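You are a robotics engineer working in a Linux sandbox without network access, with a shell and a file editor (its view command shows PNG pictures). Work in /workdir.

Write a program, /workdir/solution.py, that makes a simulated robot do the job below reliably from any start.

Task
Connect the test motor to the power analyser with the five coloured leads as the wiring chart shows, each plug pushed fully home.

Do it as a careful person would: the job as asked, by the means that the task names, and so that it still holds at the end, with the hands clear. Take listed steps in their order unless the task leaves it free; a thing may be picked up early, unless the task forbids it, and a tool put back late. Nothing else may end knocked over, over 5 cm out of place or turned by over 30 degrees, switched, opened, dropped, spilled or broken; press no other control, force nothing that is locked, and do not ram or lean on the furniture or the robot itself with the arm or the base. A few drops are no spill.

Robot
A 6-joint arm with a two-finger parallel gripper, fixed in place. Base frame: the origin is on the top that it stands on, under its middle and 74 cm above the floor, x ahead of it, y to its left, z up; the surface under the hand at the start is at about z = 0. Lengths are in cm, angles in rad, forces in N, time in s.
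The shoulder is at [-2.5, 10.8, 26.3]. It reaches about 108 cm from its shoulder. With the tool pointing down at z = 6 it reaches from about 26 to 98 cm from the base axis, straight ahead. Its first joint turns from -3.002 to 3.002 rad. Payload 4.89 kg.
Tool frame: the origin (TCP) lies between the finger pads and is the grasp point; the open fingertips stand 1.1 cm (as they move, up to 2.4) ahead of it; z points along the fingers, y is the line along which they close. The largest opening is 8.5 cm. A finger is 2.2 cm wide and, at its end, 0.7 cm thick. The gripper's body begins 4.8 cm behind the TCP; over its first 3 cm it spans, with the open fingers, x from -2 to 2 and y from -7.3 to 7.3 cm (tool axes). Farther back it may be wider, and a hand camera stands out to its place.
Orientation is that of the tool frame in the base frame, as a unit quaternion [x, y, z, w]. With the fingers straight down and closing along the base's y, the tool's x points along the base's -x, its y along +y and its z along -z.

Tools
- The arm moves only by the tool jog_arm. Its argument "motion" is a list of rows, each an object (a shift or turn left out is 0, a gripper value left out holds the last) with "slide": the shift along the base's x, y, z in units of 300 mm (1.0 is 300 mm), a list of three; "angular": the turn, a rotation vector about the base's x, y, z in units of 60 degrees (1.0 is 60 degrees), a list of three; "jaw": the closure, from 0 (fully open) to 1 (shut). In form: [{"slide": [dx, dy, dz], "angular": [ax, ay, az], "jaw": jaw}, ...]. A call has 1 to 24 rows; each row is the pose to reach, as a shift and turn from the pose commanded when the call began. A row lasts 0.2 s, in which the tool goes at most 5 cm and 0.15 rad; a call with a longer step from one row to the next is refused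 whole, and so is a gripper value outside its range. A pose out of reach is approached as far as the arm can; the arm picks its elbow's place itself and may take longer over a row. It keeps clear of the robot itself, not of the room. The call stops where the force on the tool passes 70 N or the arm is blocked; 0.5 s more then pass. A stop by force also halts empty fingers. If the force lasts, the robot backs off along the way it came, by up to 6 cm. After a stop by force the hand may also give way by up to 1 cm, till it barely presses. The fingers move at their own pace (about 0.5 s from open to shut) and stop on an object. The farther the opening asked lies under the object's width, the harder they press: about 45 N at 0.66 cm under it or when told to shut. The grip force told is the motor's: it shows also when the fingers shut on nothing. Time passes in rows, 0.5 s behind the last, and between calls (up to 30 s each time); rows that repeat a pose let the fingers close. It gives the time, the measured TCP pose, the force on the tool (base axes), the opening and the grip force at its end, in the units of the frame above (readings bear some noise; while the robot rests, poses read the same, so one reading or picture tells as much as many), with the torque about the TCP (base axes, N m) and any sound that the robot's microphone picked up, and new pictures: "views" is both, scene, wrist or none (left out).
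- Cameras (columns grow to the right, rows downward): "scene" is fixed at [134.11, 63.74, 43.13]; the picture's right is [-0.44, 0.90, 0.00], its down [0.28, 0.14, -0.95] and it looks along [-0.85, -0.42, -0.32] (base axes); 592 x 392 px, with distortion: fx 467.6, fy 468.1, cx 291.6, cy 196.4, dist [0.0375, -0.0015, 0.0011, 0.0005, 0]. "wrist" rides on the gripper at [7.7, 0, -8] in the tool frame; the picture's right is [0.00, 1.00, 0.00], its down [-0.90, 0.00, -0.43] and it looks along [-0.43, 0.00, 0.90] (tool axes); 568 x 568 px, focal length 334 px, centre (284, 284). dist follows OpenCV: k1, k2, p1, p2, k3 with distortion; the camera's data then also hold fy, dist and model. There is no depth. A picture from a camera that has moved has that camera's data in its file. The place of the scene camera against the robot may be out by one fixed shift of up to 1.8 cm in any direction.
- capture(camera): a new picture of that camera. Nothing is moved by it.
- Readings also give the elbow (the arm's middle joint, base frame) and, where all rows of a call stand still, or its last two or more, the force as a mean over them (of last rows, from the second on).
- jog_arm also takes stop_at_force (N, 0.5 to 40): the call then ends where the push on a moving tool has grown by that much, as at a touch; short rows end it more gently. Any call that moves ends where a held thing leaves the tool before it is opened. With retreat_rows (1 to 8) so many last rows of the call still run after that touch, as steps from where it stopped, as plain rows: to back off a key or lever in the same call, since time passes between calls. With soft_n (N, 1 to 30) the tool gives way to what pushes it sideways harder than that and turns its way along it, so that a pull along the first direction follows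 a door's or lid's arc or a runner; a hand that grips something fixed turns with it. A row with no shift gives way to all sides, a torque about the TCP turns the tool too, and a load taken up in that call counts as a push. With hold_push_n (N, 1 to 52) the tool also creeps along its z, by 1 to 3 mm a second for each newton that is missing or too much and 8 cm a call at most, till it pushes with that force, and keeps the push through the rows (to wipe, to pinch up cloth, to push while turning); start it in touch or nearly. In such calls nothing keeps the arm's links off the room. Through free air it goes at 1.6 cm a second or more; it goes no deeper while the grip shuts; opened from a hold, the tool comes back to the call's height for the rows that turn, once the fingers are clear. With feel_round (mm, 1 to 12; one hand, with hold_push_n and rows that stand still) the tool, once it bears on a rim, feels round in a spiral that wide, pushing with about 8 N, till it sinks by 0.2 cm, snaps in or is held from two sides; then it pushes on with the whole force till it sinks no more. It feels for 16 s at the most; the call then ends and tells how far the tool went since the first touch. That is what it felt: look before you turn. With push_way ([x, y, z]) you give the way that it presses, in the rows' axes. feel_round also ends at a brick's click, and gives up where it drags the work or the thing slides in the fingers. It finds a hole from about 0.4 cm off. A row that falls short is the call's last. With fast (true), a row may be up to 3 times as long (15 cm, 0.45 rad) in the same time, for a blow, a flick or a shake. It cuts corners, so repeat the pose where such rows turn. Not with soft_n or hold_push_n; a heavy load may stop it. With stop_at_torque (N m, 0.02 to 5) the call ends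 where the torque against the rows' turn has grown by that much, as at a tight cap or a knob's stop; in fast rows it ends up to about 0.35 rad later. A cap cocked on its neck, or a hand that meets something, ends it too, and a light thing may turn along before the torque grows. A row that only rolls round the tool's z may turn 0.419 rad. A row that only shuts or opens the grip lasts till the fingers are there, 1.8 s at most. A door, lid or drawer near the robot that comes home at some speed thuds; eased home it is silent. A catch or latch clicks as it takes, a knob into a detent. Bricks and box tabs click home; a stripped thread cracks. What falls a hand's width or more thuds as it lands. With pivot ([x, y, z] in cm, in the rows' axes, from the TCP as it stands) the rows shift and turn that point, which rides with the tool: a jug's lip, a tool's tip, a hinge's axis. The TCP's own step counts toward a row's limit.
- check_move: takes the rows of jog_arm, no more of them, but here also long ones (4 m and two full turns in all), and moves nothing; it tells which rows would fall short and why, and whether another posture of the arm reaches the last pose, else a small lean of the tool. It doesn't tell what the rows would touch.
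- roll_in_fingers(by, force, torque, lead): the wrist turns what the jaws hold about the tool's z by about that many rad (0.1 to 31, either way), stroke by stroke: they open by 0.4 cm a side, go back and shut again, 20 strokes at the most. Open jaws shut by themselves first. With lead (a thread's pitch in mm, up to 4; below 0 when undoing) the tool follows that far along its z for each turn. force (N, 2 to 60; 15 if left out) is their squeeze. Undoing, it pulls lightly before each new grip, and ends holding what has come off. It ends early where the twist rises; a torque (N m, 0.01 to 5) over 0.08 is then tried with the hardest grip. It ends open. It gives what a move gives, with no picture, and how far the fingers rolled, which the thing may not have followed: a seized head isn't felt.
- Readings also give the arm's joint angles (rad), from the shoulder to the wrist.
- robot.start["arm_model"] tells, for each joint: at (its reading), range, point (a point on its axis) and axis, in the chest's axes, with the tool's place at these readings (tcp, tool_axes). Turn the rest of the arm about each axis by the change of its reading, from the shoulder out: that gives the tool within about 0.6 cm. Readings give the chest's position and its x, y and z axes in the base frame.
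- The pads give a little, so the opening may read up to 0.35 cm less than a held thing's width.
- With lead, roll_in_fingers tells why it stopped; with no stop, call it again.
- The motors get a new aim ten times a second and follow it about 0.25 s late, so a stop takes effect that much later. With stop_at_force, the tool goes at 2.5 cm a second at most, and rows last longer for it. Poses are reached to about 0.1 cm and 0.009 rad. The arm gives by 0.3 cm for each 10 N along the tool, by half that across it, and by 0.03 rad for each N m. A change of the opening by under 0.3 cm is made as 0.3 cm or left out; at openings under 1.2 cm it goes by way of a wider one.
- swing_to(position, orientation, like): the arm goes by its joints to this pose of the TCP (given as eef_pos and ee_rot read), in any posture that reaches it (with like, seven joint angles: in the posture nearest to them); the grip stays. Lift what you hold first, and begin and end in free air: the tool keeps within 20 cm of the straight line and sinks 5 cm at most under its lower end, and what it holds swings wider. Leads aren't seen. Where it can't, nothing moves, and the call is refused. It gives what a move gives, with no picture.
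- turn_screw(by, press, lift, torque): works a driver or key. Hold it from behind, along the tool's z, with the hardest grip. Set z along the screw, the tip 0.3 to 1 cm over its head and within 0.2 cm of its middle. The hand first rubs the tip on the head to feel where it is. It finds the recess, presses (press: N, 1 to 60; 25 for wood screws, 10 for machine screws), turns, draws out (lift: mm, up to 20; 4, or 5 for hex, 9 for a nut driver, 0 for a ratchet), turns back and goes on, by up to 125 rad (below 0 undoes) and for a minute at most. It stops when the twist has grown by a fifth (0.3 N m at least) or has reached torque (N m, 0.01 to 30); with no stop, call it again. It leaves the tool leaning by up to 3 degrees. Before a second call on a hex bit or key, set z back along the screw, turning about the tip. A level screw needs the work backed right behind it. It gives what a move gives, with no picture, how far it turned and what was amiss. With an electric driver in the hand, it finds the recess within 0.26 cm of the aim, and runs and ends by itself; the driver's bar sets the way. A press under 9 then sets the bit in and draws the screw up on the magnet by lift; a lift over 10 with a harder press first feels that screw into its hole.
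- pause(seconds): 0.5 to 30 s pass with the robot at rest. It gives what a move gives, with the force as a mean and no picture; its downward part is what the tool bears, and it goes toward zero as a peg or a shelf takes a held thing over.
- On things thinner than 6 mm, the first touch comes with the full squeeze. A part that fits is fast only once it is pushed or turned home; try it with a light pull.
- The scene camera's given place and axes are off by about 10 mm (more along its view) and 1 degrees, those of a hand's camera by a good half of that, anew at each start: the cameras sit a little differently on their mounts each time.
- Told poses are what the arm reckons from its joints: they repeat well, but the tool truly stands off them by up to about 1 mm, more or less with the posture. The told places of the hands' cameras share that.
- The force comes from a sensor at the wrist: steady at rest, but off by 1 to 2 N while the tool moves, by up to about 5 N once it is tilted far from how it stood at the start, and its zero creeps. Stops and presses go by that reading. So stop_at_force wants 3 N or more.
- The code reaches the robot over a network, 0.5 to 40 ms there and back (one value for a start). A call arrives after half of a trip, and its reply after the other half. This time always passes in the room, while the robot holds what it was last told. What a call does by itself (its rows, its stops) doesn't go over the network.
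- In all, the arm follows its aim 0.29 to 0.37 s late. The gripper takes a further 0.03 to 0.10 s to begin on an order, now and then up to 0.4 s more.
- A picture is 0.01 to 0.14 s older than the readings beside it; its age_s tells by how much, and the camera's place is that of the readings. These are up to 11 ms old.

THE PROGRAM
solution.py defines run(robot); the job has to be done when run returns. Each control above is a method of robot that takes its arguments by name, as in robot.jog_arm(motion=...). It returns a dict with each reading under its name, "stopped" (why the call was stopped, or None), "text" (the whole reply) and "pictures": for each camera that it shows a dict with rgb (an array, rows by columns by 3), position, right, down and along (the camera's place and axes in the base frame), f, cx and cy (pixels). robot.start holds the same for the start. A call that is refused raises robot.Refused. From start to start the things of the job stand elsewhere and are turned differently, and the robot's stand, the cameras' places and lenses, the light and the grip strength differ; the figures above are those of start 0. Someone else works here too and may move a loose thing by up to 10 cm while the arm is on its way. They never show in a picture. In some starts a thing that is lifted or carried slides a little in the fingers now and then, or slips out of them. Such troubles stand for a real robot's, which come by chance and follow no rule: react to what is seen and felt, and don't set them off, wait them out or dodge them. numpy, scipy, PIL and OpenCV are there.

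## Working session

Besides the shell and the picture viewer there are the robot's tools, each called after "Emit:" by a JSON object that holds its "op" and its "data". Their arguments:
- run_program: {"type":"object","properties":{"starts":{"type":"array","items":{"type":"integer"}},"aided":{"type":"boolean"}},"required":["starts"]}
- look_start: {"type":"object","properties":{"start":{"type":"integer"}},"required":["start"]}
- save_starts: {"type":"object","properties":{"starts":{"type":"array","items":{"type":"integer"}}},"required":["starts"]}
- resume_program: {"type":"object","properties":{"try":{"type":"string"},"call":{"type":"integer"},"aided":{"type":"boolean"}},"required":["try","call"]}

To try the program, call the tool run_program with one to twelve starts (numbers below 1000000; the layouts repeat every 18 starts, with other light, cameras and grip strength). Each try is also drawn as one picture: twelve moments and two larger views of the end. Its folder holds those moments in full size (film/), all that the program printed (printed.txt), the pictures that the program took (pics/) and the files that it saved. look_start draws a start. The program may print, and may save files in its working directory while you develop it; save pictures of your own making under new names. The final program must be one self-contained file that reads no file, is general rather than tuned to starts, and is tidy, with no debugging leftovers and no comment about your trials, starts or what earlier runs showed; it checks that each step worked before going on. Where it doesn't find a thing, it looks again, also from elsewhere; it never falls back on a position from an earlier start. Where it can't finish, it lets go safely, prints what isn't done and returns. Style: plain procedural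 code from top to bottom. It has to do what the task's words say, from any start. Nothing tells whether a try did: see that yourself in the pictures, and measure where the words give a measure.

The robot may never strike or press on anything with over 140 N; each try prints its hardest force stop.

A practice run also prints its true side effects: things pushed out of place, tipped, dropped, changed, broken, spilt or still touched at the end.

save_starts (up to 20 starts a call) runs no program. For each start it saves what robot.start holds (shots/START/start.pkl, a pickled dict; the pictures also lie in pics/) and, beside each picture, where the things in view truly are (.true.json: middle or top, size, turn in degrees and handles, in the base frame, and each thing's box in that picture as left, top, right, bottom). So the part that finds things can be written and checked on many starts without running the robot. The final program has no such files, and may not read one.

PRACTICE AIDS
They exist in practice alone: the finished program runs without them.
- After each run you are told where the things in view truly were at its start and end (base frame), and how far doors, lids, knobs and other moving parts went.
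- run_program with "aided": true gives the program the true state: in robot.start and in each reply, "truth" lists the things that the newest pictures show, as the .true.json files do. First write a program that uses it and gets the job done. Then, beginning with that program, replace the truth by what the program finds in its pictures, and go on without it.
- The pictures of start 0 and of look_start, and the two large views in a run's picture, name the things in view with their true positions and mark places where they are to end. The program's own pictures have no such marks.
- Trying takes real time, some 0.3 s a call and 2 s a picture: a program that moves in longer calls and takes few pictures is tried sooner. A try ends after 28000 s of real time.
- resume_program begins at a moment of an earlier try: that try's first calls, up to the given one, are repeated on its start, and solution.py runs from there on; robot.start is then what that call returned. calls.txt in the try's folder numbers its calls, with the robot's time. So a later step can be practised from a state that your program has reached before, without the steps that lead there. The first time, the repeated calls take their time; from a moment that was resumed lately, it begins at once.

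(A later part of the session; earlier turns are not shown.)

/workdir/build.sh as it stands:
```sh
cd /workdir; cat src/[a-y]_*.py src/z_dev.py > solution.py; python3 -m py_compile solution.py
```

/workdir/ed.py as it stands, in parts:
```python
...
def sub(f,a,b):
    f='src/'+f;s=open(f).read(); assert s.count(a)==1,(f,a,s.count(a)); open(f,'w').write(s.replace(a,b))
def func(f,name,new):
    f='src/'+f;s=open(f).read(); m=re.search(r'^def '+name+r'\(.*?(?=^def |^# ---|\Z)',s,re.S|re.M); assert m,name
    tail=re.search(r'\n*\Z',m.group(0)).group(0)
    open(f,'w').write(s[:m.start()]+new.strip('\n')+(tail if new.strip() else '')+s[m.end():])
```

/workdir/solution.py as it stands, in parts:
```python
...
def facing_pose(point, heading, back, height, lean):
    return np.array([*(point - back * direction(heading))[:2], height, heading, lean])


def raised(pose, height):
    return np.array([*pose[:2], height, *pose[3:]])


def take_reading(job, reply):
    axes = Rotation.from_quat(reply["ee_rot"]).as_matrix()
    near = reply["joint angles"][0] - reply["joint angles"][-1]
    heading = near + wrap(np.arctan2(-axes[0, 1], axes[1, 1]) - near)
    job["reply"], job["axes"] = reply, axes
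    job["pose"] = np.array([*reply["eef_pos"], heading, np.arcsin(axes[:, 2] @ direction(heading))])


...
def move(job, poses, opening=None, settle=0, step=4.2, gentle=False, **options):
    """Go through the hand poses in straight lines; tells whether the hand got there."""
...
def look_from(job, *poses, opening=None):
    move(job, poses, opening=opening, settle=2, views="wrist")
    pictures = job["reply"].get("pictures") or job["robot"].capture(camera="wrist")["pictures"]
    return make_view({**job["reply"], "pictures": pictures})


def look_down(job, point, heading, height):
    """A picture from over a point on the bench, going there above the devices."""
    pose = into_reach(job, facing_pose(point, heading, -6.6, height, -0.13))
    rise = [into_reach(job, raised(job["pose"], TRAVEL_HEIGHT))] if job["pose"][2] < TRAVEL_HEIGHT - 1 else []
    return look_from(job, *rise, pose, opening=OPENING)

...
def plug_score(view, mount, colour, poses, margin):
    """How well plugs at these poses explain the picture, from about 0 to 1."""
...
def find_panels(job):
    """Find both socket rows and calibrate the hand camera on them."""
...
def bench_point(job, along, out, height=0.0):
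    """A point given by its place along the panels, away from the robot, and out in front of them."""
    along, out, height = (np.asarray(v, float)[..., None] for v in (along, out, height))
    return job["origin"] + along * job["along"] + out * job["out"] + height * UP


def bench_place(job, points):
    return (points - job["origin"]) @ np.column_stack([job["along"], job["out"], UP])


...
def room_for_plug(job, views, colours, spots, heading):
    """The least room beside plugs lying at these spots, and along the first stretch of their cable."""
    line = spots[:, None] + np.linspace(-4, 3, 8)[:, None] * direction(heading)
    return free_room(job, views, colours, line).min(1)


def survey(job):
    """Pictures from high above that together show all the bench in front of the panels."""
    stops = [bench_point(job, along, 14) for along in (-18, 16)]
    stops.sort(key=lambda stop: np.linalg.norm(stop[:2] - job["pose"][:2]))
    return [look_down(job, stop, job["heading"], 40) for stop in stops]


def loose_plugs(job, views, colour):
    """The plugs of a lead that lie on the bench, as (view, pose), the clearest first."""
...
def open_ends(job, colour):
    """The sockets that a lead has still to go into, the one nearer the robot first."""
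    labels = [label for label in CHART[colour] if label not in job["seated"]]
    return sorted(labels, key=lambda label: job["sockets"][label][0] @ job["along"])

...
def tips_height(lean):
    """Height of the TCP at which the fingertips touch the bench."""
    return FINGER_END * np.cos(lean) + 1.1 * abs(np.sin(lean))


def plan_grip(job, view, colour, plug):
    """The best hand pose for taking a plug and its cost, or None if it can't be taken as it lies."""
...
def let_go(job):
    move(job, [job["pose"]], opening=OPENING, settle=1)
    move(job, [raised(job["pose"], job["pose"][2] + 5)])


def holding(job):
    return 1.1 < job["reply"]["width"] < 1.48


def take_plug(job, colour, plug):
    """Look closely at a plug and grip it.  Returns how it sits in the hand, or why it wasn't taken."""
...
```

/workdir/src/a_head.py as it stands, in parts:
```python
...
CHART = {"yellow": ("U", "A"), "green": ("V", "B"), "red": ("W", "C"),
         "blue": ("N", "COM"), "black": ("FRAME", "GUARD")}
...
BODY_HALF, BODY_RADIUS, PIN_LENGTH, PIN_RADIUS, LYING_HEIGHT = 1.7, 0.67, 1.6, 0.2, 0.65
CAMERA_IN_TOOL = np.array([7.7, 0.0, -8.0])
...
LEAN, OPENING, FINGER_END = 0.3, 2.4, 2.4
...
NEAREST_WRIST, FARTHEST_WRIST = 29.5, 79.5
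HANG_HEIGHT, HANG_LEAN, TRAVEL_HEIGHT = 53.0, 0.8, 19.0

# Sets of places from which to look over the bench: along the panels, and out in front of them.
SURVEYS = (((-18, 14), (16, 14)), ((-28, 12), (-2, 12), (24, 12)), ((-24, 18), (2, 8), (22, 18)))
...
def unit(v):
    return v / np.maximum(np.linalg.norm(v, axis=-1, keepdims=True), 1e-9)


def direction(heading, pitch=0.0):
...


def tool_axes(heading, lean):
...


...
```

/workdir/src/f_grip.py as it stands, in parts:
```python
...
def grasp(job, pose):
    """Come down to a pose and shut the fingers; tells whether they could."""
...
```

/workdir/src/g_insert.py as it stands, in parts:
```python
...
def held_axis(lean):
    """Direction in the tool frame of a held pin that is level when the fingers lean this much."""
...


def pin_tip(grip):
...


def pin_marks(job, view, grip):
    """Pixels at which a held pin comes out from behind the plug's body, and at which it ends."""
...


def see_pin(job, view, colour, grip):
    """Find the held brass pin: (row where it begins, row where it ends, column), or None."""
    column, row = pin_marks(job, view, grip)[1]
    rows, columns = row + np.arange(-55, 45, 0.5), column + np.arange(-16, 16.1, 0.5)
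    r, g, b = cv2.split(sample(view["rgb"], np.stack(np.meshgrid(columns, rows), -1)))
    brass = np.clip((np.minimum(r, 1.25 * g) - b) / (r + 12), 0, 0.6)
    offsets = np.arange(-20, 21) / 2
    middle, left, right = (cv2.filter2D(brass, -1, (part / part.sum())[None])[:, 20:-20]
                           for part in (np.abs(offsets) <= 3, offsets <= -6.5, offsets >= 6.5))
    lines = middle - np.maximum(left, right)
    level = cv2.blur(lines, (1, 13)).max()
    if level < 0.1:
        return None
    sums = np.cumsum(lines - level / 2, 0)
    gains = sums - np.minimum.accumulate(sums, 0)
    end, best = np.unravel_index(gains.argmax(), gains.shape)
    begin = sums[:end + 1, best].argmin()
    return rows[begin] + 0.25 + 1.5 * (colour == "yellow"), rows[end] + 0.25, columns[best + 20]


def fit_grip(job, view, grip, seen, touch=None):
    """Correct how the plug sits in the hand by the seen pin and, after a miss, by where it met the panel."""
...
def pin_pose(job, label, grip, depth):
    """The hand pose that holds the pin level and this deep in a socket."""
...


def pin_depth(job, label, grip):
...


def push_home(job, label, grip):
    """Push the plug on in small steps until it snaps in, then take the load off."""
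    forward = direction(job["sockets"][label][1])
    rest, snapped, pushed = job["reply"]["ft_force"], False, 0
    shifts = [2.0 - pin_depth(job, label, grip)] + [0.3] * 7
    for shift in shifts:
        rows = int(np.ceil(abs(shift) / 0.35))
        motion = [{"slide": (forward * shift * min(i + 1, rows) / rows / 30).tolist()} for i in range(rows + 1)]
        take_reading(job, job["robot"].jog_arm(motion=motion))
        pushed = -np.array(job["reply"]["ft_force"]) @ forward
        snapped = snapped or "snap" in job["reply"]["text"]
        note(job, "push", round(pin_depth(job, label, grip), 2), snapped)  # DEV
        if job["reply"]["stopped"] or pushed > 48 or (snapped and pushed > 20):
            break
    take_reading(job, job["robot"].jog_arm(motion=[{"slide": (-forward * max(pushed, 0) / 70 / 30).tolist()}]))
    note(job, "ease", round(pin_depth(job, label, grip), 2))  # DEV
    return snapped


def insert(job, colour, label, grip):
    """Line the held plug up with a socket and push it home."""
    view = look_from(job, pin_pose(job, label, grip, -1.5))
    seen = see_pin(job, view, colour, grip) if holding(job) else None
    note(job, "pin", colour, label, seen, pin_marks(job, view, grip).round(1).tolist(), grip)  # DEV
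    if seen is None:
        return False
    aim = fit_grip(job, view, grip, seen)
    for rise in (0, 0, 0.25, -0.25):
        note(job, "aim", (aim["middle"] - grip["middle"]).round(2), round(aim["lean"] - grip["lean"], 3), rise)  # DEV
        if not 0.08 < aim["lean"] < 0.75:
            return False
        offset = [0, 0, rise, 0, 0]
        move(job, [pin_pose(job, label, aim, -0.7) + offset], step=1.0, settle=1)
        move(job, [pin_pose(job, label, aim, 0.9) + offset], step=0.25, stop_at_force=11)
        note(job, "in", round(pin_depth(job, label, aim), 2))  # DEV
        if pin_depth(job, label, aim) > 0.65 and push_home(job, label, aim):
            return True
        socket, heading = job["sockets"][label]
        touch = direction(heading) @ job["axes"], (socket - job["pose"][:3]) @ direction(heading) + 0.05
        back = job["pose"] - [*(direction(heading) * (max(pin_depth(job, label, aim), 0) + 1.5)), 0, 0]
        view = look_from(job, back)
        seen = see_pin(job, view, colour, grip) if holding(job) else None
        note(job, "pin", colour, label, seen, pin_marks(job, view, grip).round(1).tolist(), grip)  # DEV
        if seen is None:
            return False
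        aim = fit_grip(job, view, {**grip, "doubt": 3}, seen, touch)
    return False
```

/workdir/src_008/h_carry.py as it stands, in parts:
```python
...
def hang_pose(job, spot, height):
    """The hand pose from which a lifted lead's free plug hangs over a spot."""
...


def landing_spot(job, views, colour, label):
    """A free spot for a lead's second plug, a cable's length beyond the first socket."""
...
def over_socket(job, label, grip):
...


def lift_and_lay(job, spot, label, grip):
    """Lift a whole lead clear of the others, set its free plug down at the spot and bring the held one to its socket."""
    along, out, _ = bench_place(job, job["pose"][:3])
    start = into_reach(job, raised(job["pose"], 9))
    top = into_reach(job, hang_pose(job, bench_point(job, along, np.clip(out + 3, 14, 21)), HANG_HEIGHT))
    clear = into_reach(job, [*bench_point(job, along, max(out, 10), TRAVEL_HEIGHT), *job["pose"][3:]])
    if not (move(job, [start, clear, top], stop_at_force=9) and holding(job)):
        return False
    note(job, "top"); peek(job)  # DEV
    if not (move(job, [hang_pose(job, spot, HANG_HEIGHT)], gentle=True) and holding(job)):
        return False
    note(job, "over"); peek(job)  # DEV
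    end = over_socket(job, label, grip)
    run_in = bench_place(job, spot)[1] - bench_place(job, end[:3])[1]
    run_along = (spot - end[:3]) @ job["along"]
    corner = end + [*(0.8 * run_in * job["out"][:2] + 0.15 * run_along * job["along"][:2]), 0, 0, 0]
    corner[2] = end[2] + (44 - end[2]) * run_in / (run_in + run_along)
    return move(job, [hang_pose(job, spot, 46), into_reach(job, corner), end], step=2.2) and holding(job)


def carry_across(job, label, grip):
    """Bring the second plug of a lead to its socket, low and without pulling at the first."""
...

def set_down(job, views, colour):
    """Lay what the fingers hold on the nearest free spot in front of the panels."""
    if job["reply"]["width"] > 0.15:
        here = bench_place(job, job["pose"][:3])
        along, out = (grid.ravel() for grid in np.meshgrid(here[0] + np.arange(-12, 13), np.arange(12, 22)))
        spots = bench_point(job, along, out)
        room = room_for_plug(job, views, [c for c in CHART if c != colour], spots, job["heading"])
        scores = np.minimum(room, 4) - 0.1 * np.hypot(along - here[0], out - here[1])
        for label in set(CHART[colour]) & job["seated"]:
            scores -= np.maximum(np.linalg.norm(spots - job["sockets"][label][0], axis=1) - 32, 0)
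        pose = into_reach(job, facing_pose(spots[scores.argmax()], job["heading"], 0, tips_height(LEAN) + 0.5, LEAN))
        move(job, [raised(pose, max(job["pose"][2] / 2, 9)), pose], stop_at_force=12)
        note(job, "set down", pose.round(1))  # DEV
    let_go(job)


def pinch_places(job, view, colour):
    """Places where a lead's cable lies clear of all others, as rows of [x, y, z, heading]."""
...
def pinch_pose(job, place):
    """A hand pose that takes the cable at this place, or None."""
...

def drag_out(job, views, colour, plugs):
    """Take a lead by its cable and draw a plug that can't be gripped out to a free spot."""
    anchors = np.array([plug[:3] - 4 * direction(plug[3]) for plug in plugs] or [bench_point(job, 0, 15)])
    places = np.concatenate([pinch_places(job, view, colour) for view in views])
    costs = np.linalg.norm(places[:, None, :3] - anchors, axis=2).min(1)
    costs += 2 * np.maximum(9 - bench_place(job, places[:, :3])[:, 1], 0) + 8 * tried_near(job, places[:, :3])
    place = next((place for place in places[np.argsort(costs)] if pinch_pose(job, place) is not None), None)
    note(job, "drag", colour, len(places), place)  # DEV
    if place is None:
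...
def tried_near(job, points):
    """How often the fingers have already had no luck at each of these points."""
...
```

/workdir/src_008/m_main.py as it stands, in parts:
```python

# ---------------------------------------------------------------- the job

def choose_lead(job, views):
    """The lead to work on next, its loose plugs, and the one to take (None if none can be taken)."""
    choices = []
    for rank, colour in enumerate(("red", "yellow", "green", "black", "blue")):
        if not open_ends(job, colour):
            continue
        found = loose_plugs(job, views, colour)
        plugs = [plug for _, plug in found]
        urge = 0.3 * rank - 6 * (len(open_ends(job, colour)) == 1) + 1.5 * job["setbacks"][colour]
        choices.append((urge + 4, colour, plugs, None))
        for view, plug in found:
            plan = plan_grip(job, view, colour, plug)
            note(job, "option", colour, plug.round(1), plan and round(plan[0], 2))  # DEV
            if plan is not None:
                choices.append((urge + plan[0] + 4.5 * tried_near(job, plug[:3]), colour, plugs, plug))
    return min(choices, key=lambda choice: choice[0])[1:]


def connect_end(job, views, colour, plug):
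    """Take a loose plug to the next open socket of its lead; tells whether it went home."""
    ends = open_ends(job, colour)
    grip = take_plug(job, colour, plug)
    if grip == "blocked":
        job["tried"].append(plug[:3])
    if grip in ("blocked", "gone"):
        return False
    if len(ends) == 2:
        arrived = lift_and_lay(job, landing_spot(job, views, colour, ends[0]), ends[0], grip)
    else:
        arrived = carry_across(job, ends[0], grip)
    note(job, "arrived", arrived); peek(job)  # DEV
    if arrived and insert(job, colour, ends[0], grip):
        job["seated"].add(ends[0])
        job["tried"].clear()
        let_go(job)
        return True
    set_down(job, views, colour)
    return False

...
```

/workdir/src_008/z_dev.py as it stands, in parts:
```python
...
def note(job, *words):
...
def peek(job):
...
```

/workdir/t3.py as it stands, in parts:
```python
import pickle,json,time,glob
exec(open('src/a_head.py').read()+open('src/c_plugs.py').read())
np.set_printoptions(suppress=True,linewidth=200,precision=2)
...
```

View /workdir/v/a.png

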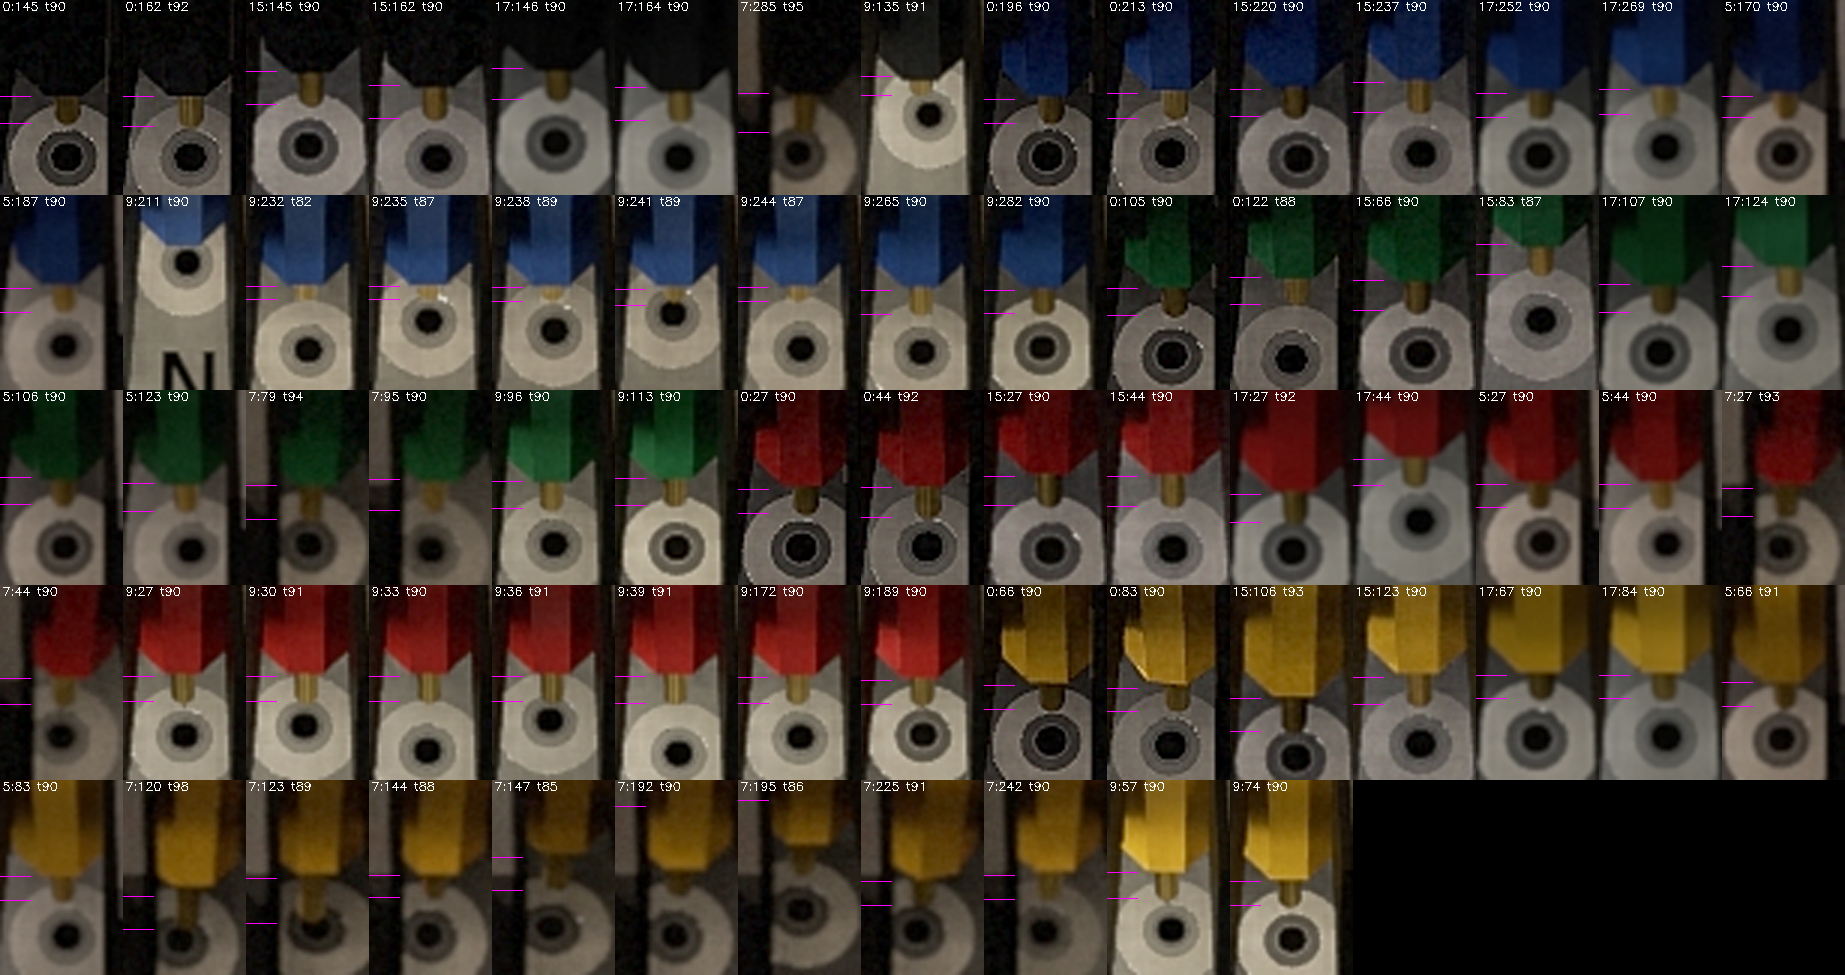

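```bash
cd /workdir && python3 - <<'E'
from ed import *
sub('g_insert.py','''    lines = middle - np.maximum(left, right)
''','''    lines = middle - np.maximum(left, right)
    # A yellow body looks like brass too, but it is wide.
    body = np.nonzero((np.minimum(middle, np.minimum(left, right)) > 0.45).any(1))[0]
    lines[:body.max(initial=0)] = 0
''')
func('g_insert.py','push_home','''
def push_home(job, label, grip):
    """Push the plug on in small steps until it snaps in, then take the load off."""
    forward = direction(job["sockets"][label][1])
    snapped = False
    for shift in [max(PIN_LENGTH + 0.4 - pin_depth(job, label, grip), 0.3)] + [0.3] * 7:
        rows = int(np.ceil(shift / 0.35))
        motion = [{"slide": (forward * shift * min(i + 1, rows) / rows / 30).tolist()} for i in range(rows + 1)]
        take_reading(job, job["robot"].jog_arm(motion=motion))
        pushed = -np.array(job["reply"]["ft_force"]) @ forward
        snapped = snapped or "snap" in job["reply"]["text"]
        note(job, "push", round(pin_depth(job, label, grip), 2), snapped)  # DEV
        if job["reply"]["stopped"] or pushed > 48 or (snapped and pushed > 20):
            break
    take_reading(job, job["robot"].jog_arm(motion=[{"slide": (-forward * max(pushed, 0) / 70 / 30).tolist()}]))
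    note(job, "ease", round(pin_depth(job, label, grip), 2))  # DEV
    return snapped


def feel_for_hole(job, label, grip):
    """Circle the pin that bears on the panel until it sinks; tells whether it did."""
    before = pin_depth(job, label, grip)
    forward = direction(job["sockets"][label][1])
    take_reading(job, job["robot"].jog_arm(motion=[{}] * 4, hold_push_n=12, feel_round=6, push_way=forward.tolist()))
    note(job, "felt", round(before, 2), round(pin_depth(job, label, grip), 2), job["reply"]["text"][:400])  # DEV
    return pin_depth(job, label, grip) > before + 0.6


def line_up(job, colour, grip, pose, touch=None):
    """Look at the held pin from this pose.  Returns how the plug sits in the hand, or None if it can't go in so."""
    view = look_from(job, pose)
    begin, end = pin_marks(job, view, grip)
    seen = see_pin(job, view, colour, grip)
    note(job, "pin", colour, seen, pin_marks(job, view, grip).round(1).tolist(), grip)  # DEV
    if not holding(job):
        return None
    if seen is None:
        hidden_by_body = end[1] - begin[1] < 5
        return grip if hidden_by_body else None
    aim = fit_grip(job, view, grip, seen, touch)
    note(job, "aim", (aim["middle"] - grip["middle"]).round(2), round(aim["lean"] - grip["lean"], 3))  # DEV
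    return aim if 0.08 < aim["lean"] < 0.75 else None
''')
func('g_insert.py','insert','''
def insert(job, colour, label, grip):
    """Line the held plug up with a socket and push it home; tells whether it snapped in."""
    socket, heading = job["sockets"][label]
    aim = line_up(job, colour, grip, pin_pose(job, label, grip, -1.5))
    for attempt in range(3):
        if aim is None:
            return False
        aim = spoil(job, aim, attempt)  # DEV
        move(job, [pin_pose(job, label, aim, -0.7)], step=1.0, settle=1, stop_at_force=11)
        entered = move(job, [pin_pose(job, label, aim, 0.9)], step=0.25, stop_at_force=11)
        note(job, "in", label, attempt, round(pin_depth(job, label, aim), 2))  # DEV
        touch = direction(heading) @ job["axes"], (socket - job["pose"][:3]) @ direction(heading)
        if entered or (attempt > 0 and feel_for_hole(job, label, aim)):
            if push_home(job, label, aim):
                return True
            touch = None
        back = job["pose"] - [*(direction(heading) * (max(pin_depth(job, label, aim), 0) + 1.5)), 0, 0]
        aim = line_up(job, colour, {**grip, "doubt": 3}, back, touch)
    return False


def seat_gap(job, view, colour, label):
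    """How far the plug in a socket stands off the panel, or None if there is none."""
    socket, heading = job["sockets"][label]
    gaps = np.arange(-0.4, 1.3, 0.02)
    poses = np.array([[*(socket - (BODY_HALF + gap) * direction(heading)), heading, 0] for gap in gaps])
    scores = plug_score(view, job["mount"], colour, poses, 0.15)
    note(job, "seat", label, scores.max().round(2), gaps[scores.argmax()].round(2))  # DEV
    return np.average(gaps, weights=np.maximum(scores - scores.max() + 0.04, 0)) if scores.max() > 0.5 else None


def check_seats(job):
    """Look at both panels and note which sockets hold their plug.  Returns the gaps of the plugs that aren't home."""
    gaps = {}
    for side, row in enumerate(job["rows"]):
        view = look_down(job, row[:3] + 5 * job["out"], row[3], TRAVEL_HEIGHT)
        gaps.update({labels[side]: seat_gap(job, view, colour, labels[side]) for colour, labels in CHART.items()})
    job["seated"] = {label for label, gap in gaps.items() if gap is not None}
    return {label: gaps[label] for label in job["seated"] if gaps[label] > 0.13}


def press_again(job, label, gap):
    """Grip a plug that stands out of its socket and push it home."""
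    grip = {"middle": np.array([0.95, 0, -2.05]) @ tool_axes(0, LEAN), "lean": LEAN}
    if grasp(job, pin_pose(job, label, grip, PIN_LENGTH - gap)) and holding(job):
        push_home(job, label, grip)
    let_go(job)
''')

func('h_carry.py','lift_and_lay','''
def lift_and_lay(job, spot, label, grip):
    """Lift a whole lead clear of the others, set its free plug down at the spot and bring the held one to its socket."""
    along, out, _ = bench_place(job, job["pose"][:3])
    clear = [*bench_point(job, along, max(out, 10), TRAVEL_HEIGHT), *job["pose"][3:]]
    top = hang_pose(job, bench_point(job, along, np.clip(out + 3, 14, 21)), HANG_HEIGHT)
    if not (move(job, [raised(job["pose"], 9), clear, top], stop_at_force=9) and holding(job)):
        return False
    note(job, "top"); peek(job)  # DEV
    if not (move(job, [hang_pose(job, spot, HANG_HEIGHT)], gentle=True) and holding(job)):
        return False
    end = over_socket(job, label, grip)
    run_in = bench_place(job, spot)[1] - bench_place(job, end[:3])[1]
    run_along = (spot - end[:3]) @ job["along"]
    corner = end + [*(0.8 * run_in * job["out"][:2] + 0.15 * run_along * job["along"][:2]), 0, 0, 0]
    corner[2] = end[2] + (44 - end[2]) * run_in / (run_in + run_along)
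    return move(job, [hang_pose(job, spot, 46), corner, end], step=2.2) and holding(job)
''')
func('h_carry.py','set_down','''
def spot_scores(job, views, colour, along, out, heading):
    """Spots of a grid on the bench, and how well a plug of this lead would lie at each."""
    spots = bench_point(job, *(grid.ravel() for grid in np.meshgrid(along, out)))
    scores = np.minimum(room_for_plug(job, views, [c for c in CHART if c != colour], spots, heading), 4)
    scores -= np.maximum(36 - np.linalg.norm(spots[:, :2] - job["shoulder"][:2], axis=1), 0)
    for label in set(CHART[colour]) & job["seated"]:
        scores -= np.maximum(np.linalg.norm(spots - job["sockets"][label][0], axis=1) - 32, 0)
    return spots, scores


def lay_down(job, path):
    """Follow a path that ends on the bench, or go straight down from where it is held up, and let go."""
    if not move(job, path, stop_at_force=10) and job["reply"]["width"] > 0.08:
        move(job, [raised(job["pose"], path[-1][2])], stop_at_force=5)
    note(job, "laid", path[-1].round(1))  # DEV
    let_go(job)


def set_down(job, views, colour, grip):
    """Lay what the fingers still hold on the nearest free spot in front of the panels."""
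    if job["reply"]["width"] < 0.08:
        return let_go(job)
    here = job["pose"]
    along = bench_place(job, here[:3])[0] + np.arange(-12, 13)
    spots, scores = spot_scores(job, views, colour, along, np.arange(12, 22), job["heading"])
    spot = spots[np.argmax(scores - 0.1 * np.linalg.norm(spots[:, :2] - here[:2], axis=1))]
    pose = facing_pose(spot, job["heading"], 0, tips_height(grip["lean"]) + 0.5, grip["lean"])
    clear = raised(here, max(here[2], 12)) + [*(2 * job["out"]), 0, 0]
    lay_down(job, [clear, raised(pose, max(here[2] / 2, 12)), pose])
''')
func('h_carry.py','drag_out','''
def pinch_cable(job, views, colour, plugs):
    """Grip a lead by its cable, near one of these plugs; tells whether the fingers have it."""
    anchors = np.array([plug[:3] - 4 * direction(plug[3]) for plug in plugs] or [bench_point(job, 0, 20)])
    places = np.concatenate([pinch_places(job, view, colour) for view in views])
    costs = np.linalg.norm(places[:, None, :3] - anchors, axis=2).min(1)
    costs += 2 * np.maximum(9 - bench_place(job, places[:, :3])[:, 1], 0) + 8 * tried_near(job, places[:, :3])
    place = next((place for place in places[np.argsort(costs)] if pinch_pose(job, place) is not None), None)
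    note(job, "pinch", colour, len(places), place)  # DEV
    if place is None:
        return False
    job["tried"].append(place[:3])
    close = pinch_places(job, look_down(job, place[:3], pinch_pose(job, place)[3], TRAVEL_HEIGHT), colour)
    offsets = np.linalg.norm(close[:, :3] - place[:3], axis=1)
    poses = [pinch_pose(job, close[i]) for i in np.argsort(offsets) if offsets[i] < 3]
    pose = next((pose for pose in poses if pose is not None), None)
    if pose is None:
        return False
    if grasp(job, pose) and 0.08 < job["reply"]["width"] < 1.48:
        return True
    let_go(job)
    return False


def drag_out(job, views, colour, plugs):
    """Take a lead by its cable and draw a plug that can't be gripped out to a free spot."""
    if not pinch_cable(job, views, colour, plugs):
        return
    pose = job["pose"]
    unseen = np.array([*pose[:2], 0, job["heading"], 0])
    plug = min(plugs, key=lambda plug: np.linalg.norm(plug[:2] - pose[:2]), default=unseen)
    spots, scores = spot_scores(job, views, colour, np.arange(-30, 26), np.arange(13, 22), plug[3])
    shifts = (spots - plug[:3]) * [1, 1, 0]
    scores -= 0.1 * np.abs(np.linalg.norm(shifts, axis=1) - 6) + 0.1 * np.maximum(shifts @ direction(plug[3]), 0)
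    scores -= 0.5 * np.maximum(bench_place(job, pose[:3] + shifts)[:, 1] - 25, 0)
    goal = pose + [*shifts[scores.argmax()], 0, 0]
    back = pose - [*(3 * direction(plug[3])[:2]), -1, 0, 0]
    note(job, "drag to", spots[scores.argmax()].round(1), goal.round(1))  # DEV
    lay_down(job, [back, raised((back + goal) / 2, 8), raised(goal, 6), raised(goal, pose[2] + 0.6)])
''')

open('src/m_main.py','w').write('''

# ---------------------------------------------------------------- the job

def choose_lead(job, views):
    """The lead to work on next, its loose plugs, and the one to take (None if none can be taken)."""
    choices = []
    for rank, colour in enumerate(("red", "yellow", "green", "black", "blue")):
        ends = open_ends(job, colour)
        if not ends:
            continue
        found = loose_plugs(job, views, colour)[:len(ends)]
        plugs = [plug for _, plug in found]
        urge = 0.3 * rank - 6 * (len(ends) == 1) + 1.5 * job["setbacks"][colour]
        choices.append((urge + 4, colour, plugs, None))
        for view, plug in found:
            plan = plan_grip(job, view, colour, plug)
            note(job, "option", colour, plug.round(1), plan and round(plan[0], 2))  # DEV
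            if plan is not None:
                choices.append((urge + plan[0] + 4.5 * tried_near(job, plug[:3]), colour, plugs, plug))
    return min(choices, key=lambda choice: choice[0])[1:]


def connect_end(job, views, colour, plug):
    """Take a loose plug to the next open socket of its lead; tells whether it went home."""
    ends = open_ends(job, colour)
    grip = take_plug(job, colour, plug)
    if grip is None:
        job["tried"].append(plug[:3])
        return False
    if len(ends) == 2:
        arrived = lift_and_lay(job, landing_spot(job, views, colour, ends[0]), ends[0], grip)
    else:
        arrived = carry_across(job, ends[0], grip)
    note(job, "arrived", arrived); peek(job)  # DEV
    if arrived and insert(job, colour, ends[0], grip):
        job["seated"].add(ends[0])
        job["tried"].clear()
        let_go(job)
        return True
    set_down(job, views, colour, grip)
    return False


def work_on_a_lead(job):
    """Look over the bench, then plug in one end of a lead or free one that can't be taken."""
    views = survey(job)
    colour, plugs, plug = choose_lead(job, views)
    plug = force_drag(job, colour, plug)  # DEV
    note(job, "ROUND", colour, plug, len(job["seated"]))  # DEV
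    if plug is not None and connect_end(job, views, colour, plug):
        job["setbacks"][colour] = 0
        return
    job["setbacks"][colour] += 1
    if plug is None and (plugs or job["setbacks"][colour] > 1):
        drag_out(job, views, colour, plugs)
    if job["setbacks"][colour] % 4 == 0:
        check_seats(job)


def connect_leads(job):
    """Connect all leads and see that each plug is home.  Returns the sockets where one is not."""
    for _ in range(ROUNDS):
        if len(job["seated"]) < len(job["sockets"]):
            work_on_a_lead(job)
            continue
        proud = check_seats(job)
        if not proud and len(job["seated"]) == len(job["sockets"]):
            return []
        for label, gap in proud.items():
            press_again(job, label, gap)
    proud = check_seats(job)
    return [label for label in job["sockets"] if label in proud or label not in job["seated"]]


def run(robot):
    shoulder = np.add(robot.start["chest position"], robot.start["arm_model"]["point"][0])
    job = {"robot": robot, "shoulder": shoulder, "mount": np.zeros(6), "seated": set(), "tried": [],
           "setbacks": dict.fromkeys(CHART, 0)}
    globals()["JOB"] = job  # DEV
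    take_reading(job, robot.start)
    try:
        if not find_panels(job):
            print("Not done: the sockets of the motor and the analyser were not found; no lead is connected.")
            return
        missing = connect_leads(job)
        move(job, [raised(job["pose"], 35)])
        print(f"Not done: no plug is home in {', '.join(missing)}." if missing else "All ten plugs are home.")
        survey(job)  # DEV
    except robot.Refused as refusal:
        open_labels = [label for labels in CHART.values() for label in labels if label not in job["seated"]]
        print(f"Not done: a move was refused ({refusal}); still open: {', '.join(open_labels) or 'the last check'}.")
        if job["reply"]["width"] < OPENING - 0.3:
            move(job, [raised(job["pose"], tips_height(LEAN) + 0.5)], stop_at_force=5)
        let_go(job)
''')
sub('a_head.py','HANG_HEIGHT, HANG_LEAN, TRAVEL_HEIGHT = 53.0, 0.8, 19.0\n','HANG_HEIGHT, HANG_LEAN, TRAVEL_HEIGHT = 53.0, 0.8, 19.0\nROUNDS = 45\n')
open('src/z_dev.py','a').write('''
SPOIL, DRAG = False, False
def spoil(job, aim, attempt):
    if not SPOIL: return aim
    k = len(job["seated"])
    # along the line of sight (first try), or a plain offset (first two tries)
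    sight = unit(pin_tip(aim) - CAMERA_IN_TOOL); up = held_axis(aim["lean"] - np.pi / 2)
    if k % 3 == 0 and attempt == 0: return {**aim, "middle": aim["middle"] + sight * (0.5 if k % 2 else -0.5)}
    if k % 3 == 1 and attempt < 2: return {**aim, "middle": aim["middle"] + up * (0.35 if k % 2 else -0.35)}
    if k % 3 == 2 and attempt < 2: return {**aim, "middle": aim["middle"] + np.array([0, 0.3, 0]) + up * (0.15 if k % 2 else -0.15)}
    return aim
def force_drag(job, colour, plug):
    key = (colour, len(job["seated"]))
    if DRAG and key not in job.setdefault("dragged", set()):
        job["dragged"].add(key); return None
    return plug
''')
E
python3 ev_pin.py '008_start7' '008_start9' | head -1; sh build.sh && sed -i 's/^SPOIL, DRAG = False, False/SPOIL, DRAG = True, True/' solution.py && python3 -m pyflakes solution.py 2>/dev/null | head
```

```text
yellow 10 median [-0.01 -1.25  0.25] mad [1.9  3.33 1.11] len -0.67 1.48
```

Emit:
{"op": "run_program", "data": {"starts": [7,9,3,12], "aided": true}}

```text
start 7: the program ran to its end; ended at 1299 s after 508 calls; force stops 0; side effects: none; picture: runs/009_start7/film.png
truly, at the start (base frame, cm): yellow lead middle [39.9, 38.0, 0.3]; yellow plug middle [40.9, 25.4, 0.6], turned 171.0 degrees; yellow plug middle [35.0, 26.3, 0.6], turned 171.0 degrees; green lead middle [81.6, 30.1, 0.3]; green plug middle [77.2, 18.2, 0.6], turned 146.0 degrees; green plug middle [72.2, 21.6, 0.6], turned 146.0 degrees; red lead middle [48.6, 40.0, 0.3]; red plug middle [52.1, 27.9, 0.6], turned -178.0 degrees; red plug middle [46.1, 27.6, 0.6], turned -178.0 degrees; blue lead middle [20.3, 25.2, 0.3]; blue plug middle [16.7, 13.1, 0.6], turned 150.0 degrees; blue plug middle [11.5, 16.2,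 0.6], turned 150.0 degrees; black lead middle [69.1, 42.8, 0.3]; black plug middle [66.0, 30.6, 0.6], turned 152.0 degrees; black plug middle [60.7, 33.4, 0.6], turned 152.0 degrees
truly, at the end (base frame, cm): yellow lead middle [53.1, 25.5, 3.0]; yellow plug middle [69.7, 18.2, 4.6], turned -179.0 degrees; yellow plug middle [36.5, 18.2, 4.6], turned 179.0 degrees; green lead middle [49.5, 25.6, 2.9]; green plug middle [66.1, 18.2, 4.6], turned -179.0 degrees; green plug middle [32.9, 18.2, 4.6], turned 179.0 degrees; red lead middle [45.9, 25.4, 2.8]; red plug middle [62.5, 18.2, 4.6], turned -180.0 degrees; red plug middle [29.3, 18.2, 4.6], turned 179.0 degrees; blue lead middle [49.5, 29.5, 2.6]; blue plug middle [58.9, 18.2, 4.6], turned 180.0 degrees; blue plug middle [40.1, 18.2, 4.6], turned 180.0 degrees; black lead middle [49.6, 30.0, 2.3]; black plug middle [55.3, 18.2, 4.6], turned -180.0 degrees; black plug middle [43.7, 18.2, 4.6], turned 180.0 degrees; wiring chart middle [56.3, -13.2, 20.8], turned 179.0 degrees
All ten plugs are home.

start 9: the program ran to its end; ended at 1275 s after 484 calls; force stops 0; side effects: none; picture: runs/009_start9/film.png
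truly, at the start (base frame, cm): yellow lead middle [79.7, -37.7, 0.3]; yellow plug middle [70.5, -29.0, 0.6], turned 33.0 degrees; yellow plug middle [75.5, -25.7, 0.6], turned 33.0 degrees; green lead middle [30.1, -48.0, 0.2]; green plug middle [32.3, -35.5, 0.6], turned -24.0 degrees; green plug middle [37.8, -37.9, 0.6], turned -24.0 degrees; red lead middle [57.5, -39.4, 0.3]; red plug middle [53.7, -27.3, 0.6], turned 4.0 degrees; red plug middle [59.6, -26.9, 0.6], turned 4.0 degrees; blue lead middle [89.0, -28.0, 0.3]; blue plug middle [92.2, -15.7, 0.6], turned -28.0 degrees; blue plug middle [97.5, -18.6, 0.6], turned -28.0 degrees; black lead middle [47.5, -33.1, 0.3]; black plug middle [38.8, -23.9, 0.6], turned 30.0 degrees; black plug middle [44.0, -20.9, 0.6], turned 30.0 degrees; wiring chart middle [72.4, 14.8, 20.8], turned 4.0 degrees
truly, at the end (base frame, cm): yellow lead middle [57.0, -25.1, 3.6]; yellow plug middle [73.5, -18.2, 4.6], turned 180.0 degrees; yellow plug middle [40.3, -18.2, 4.6], turned 0.0 degrees; green lead middle [60.4, -25.5, 3.8]; green plug middle [77.1, -18.2, 4.6], turned 179.0 degrees; green plug middle [43.9, -18.2, 4.6], turned 0.0 degrees; red lead middle [64.1, -25.3, 2.6]; red plug middle [47.5, -18.2, 4.6], turned 0.0 degrees; red plug middle [80.7, -18.2, 4.6], turned -1.0 degrees; blue lead middle [60.0, -29.3, 2.5]; blue plug middle [69.9, -18.2, 4.6], turned 180.0 degrees; blue plug middle [51.1, -18.2, 4.6], turned -180.0 degrees; black lead middle [60.1, -30.0, 2.5]; black plug middle [54.7, -18.2, 4.6], turned 0.0 degrees; black plug middle [66.3, -18.2, 4.6], turned 0.0 degrees
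All ten plugs are home.

start 3: the program ran to its end; ended at 1254 s after 491 calls; force stops 0; side effects: none; picture: runs/009_start3/film.png
truly, at the start (base frame, cm): yellow lead middle [38.3, 38.9, 0.3]; yellow plug middle [45.9, 28.8, 0.6], turned -157.0 degrees; yellow plug middle [40.3, 26.4, 0.6], turned -157.0 degrees; green lead middle [91.4, 32.4, 0.3]; green plug middle [89.1, 19.9, 0.6], turned 156.0 degrees; green plug middle [83.6, 22.4, 0.6], turned 156.0 degrees; red lead middle [56.0, 48.0, 0.3]; red plug middle [53.8, 35.6, 0.6], turned 156.0 degrees; red plug middle [48.3, 38.0, 0.6], turned 156.0 degrees; blue lead middle [22.9, 34.1, 0.3]; blue plug middle [25.1, 21.6, 0.6], turned 176.0 degrees; blue plug middle [19.1, 22.0, 0.6], turned 176.0 degrees; black lead middle [68.8, 39.9, 0.3]; black plug middle [75.3, 29.1, 0.6], turned -162.0 degrees; black plug middle [69.6, 27.3, 0.6], turned -162.0 degrees
truly, at the end (base frame, cm): yellow lead middle [58.1, 28.7, 3.8]; yellow plug middle [41.6, 23.2, 4.6], turned 179.0 degrees; yellow plug middle [74.7, 23.2, 4.6], turned -179.0 degrees; green lead middle [54.5, 30.2, 3.4]; green plug middle [71.1, 23.2, 4.6], turned 0.0 degrees; green plug middle [37.9, 23.2, 4.6], turned -1.0 degrees; red lead middle [50.9, 30.4, 2.8]; red plug middle [67.5, 23.2, 4.6], turned -180.0 degrees; red plug middle [34.3, 23.2, 4.6], turned 179.0 degrees; blue lead middle [55.2, 34.1, 3.6]; blue plug middle [45.1, 23.2, 4.6], turned 180.0 degrees; blue plug middle [63.9, 23.2, 4.6], turned 0.0 degrees; black lead middle [54.4, 35.0, 2.4]; black plug middle [60.3, 23.2, 4.6], turned 180.0 degrees; black plug middle [48.7, 23.2, 4.6], turned 180.0 degrees
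All ten plugs are home.

start 12: the program ran to its end; ended at 1227 s after 465 calls; force stops 0; side effects: none; picture: runs/009_start12/film.png
truly, at the start (base frame, cm): yellow lead middle [50.8, 34.5, 0.3]; yellow plug middle [54.1, 22.3, 0.6], turned -179.0 degrees; yellow plug middle [48.1, 22.2, 0.6], turned -179.0 degrees; green lead middle [86.2, 36.6, 0.3]; green plug middle [91.7, 25.2, 0.6], turned -168.0 degrees; green plug middle [85.8, 24.0, 0.6], turned -168.0 degrees; red lead middle [63.5, 35.1, 0.3]; red plug middle [63.9, 22.5, 0.6], turned 168.0 degrees; red plug middle [58.0, 23.7, 0.6], turned 168.0 degrees; blue lead middle [37.2, 35.1, 0.3]; blue plug middle [35.4, 22.6, 0.6], turned 158.0 degrees; blue plug middle [29.8, 24.9, 0.6], turned 158.0 degrees; black lead middle [80.4, 32.1, 0.3]; black plug middle [80.8, 19.0, 0.6], turned 146.0 degrees; black plug middle [75.8, 22.3, 0.6], turned 146.0 degrees
truly, at the end (base frame, cm): yellow lead middle [63.1, 20.5, 3.0]; yellow plug middle [79.7, 13.2, 4.6], turned -180.0 degrees; yellow plug middle [46.5, 13.2, 4.6], turned 180.0 degrees; green lead middle [80.0, 46.3, -1.0]; green plug middle [74.8, 36.2, 0.8], turned -34.0 degrees; green plug middle [76.7, 35.1, 0.7], turned -5.0 degrees; red lead middle [55.9, 20.4, 2.8]; red plug middle [72.5, 13.2, 4.6], turned -179.0 degrees; red plug middle [39.3, 13.2, 4.6], turned 180.0 degrees; blue lead middle [59.6, 22.5, 2.6]; blue plug middle [50.1, 13.2, 4.6], turned 180.0 degrees; blue plug middle [68.9, 13.2, 4.6], turned -179.0 degrees; black lead middle [62.6, 24.3, 2.7]; black plug middle [53.7, 13.2, 4.6], turned 0.0 degrees; black plug middle [65.3, 13.2, 4.6], turned 0.0 degrees
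Not done: no plug is home in V, B.
```

```bash
cd /workdir && for s in 7 9 3 12; do echo $s $(grep -E '\] (in|felt) ' runs/009_start$s/notes.txt | awk '{ if ($3=="in") printf "%s/%s:%s ", $4,$5,$6; else printf "[F %s>%s] ", $4,$5}'); done; grep -h -A3 '\] felt' runs/009_start7/notes.txt | head -8 | cut -c1-420
```

```text
7 C/0:0.64 C/1:-1.07 [F -1.07>0.38] W/0:-0.06 W/1:-0.01 [F -0.01>1.8] W/2:0.25 [F 0.25>1.19] B/0:-0.16 B/1:-0.02 [F -0.02>1.16] V/0:0.3 V/1:0.8 A/0:-0.05 A/1:-0.0 [F -0.0>1.24] U/0:-0.09 U/1:-0.01 [F -0.01>1.23] GUARD/0:0.65 GUARD/0:-0.63 GUARD/1:0.86 FRAME/0:-0.11 FRAME/1:-0.03 [F -0.03>1.08] COM/0:-0.04 COM/1:0.03 [F 0.03>0.57] COM/2:0.83 N/0:0.38 N/1:0.75
9 W/0:-0.29 W/1:0.71 C/0:-0.18 C/1:0.01 [F 0.01>1.31] U/0:-0.13 U/1:-0.0 [F -0.0>1.24] A/0:0.29 A/1:0.67 V/0:-0.15 V/1:-0.01 [F -0.01>1.23] B/0:-0.18 B/1:0.02 [F 0.02>1.39] N/0:-0.37 N/1:0.69 COM/0:-0.14 COM/1:-0.02 [F -0.02>1.22] FRAME/0:-0.24 FRAME/1:-0.01 [F -0.01>1.04] GUARD/0:0.41 GUARD/1:0.77
3 A/0:-0.46 A/1:0.82 U/0:-0.06 U/1:-0.01 [F -0.01>1.35] C/0:-0.12 C/1:0.02 [F 0.02>1.3] W/0:0.37 W/1:0.59 B/0:-0.14 B/1:-0.02 [F -0.02>1.23] V/0:-0.09 V/1:0.01 [F 0.01>1.33] GUARD/0:-0.5 GUARD/1:0.76 FRAME/0:-0.08 FRAME/1:-0.03 [F -0.03>1.12] COM/0:-0.13 COM/1:0.0 [F 0.0>1.34] N/0:0.38 N/1:0.79
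12 C/0:-0.57 C/1:0.64 W/0:-0.2 W/1:0.01 [F 0.01>1.37] A/0:-0.14 A/1:0.0 [F 0.0>1.25] U/0:0.44 U/1:0.66 COM/0:-0.12 COM/1:-0.0 [F -0.0>1.1] N/0:-0.15 N/1:-0.0 [F -0.0>1.25] GUARD/0:-0.21 GUARD/1:0.76 FRAME/0:-0.14 FRAME/1:-0.02 [F -0.02>1.38]
[76 t210] felt -1.07 0.38 time_s: 210.2
eef_pos: [29.34, 19.46, 7.15]
ee_rot: [0.704, 0.701, -0.081, 0.087]
ft_force: [1.1, 1.7, 0.1]
--
[107 t287] felt -0.01 1.8 time_s: 287.4
eef_pos: [62.58, 19.44, 6.8]
ee_rot: [0.702, 0.702, -0.081, 0.081]
```

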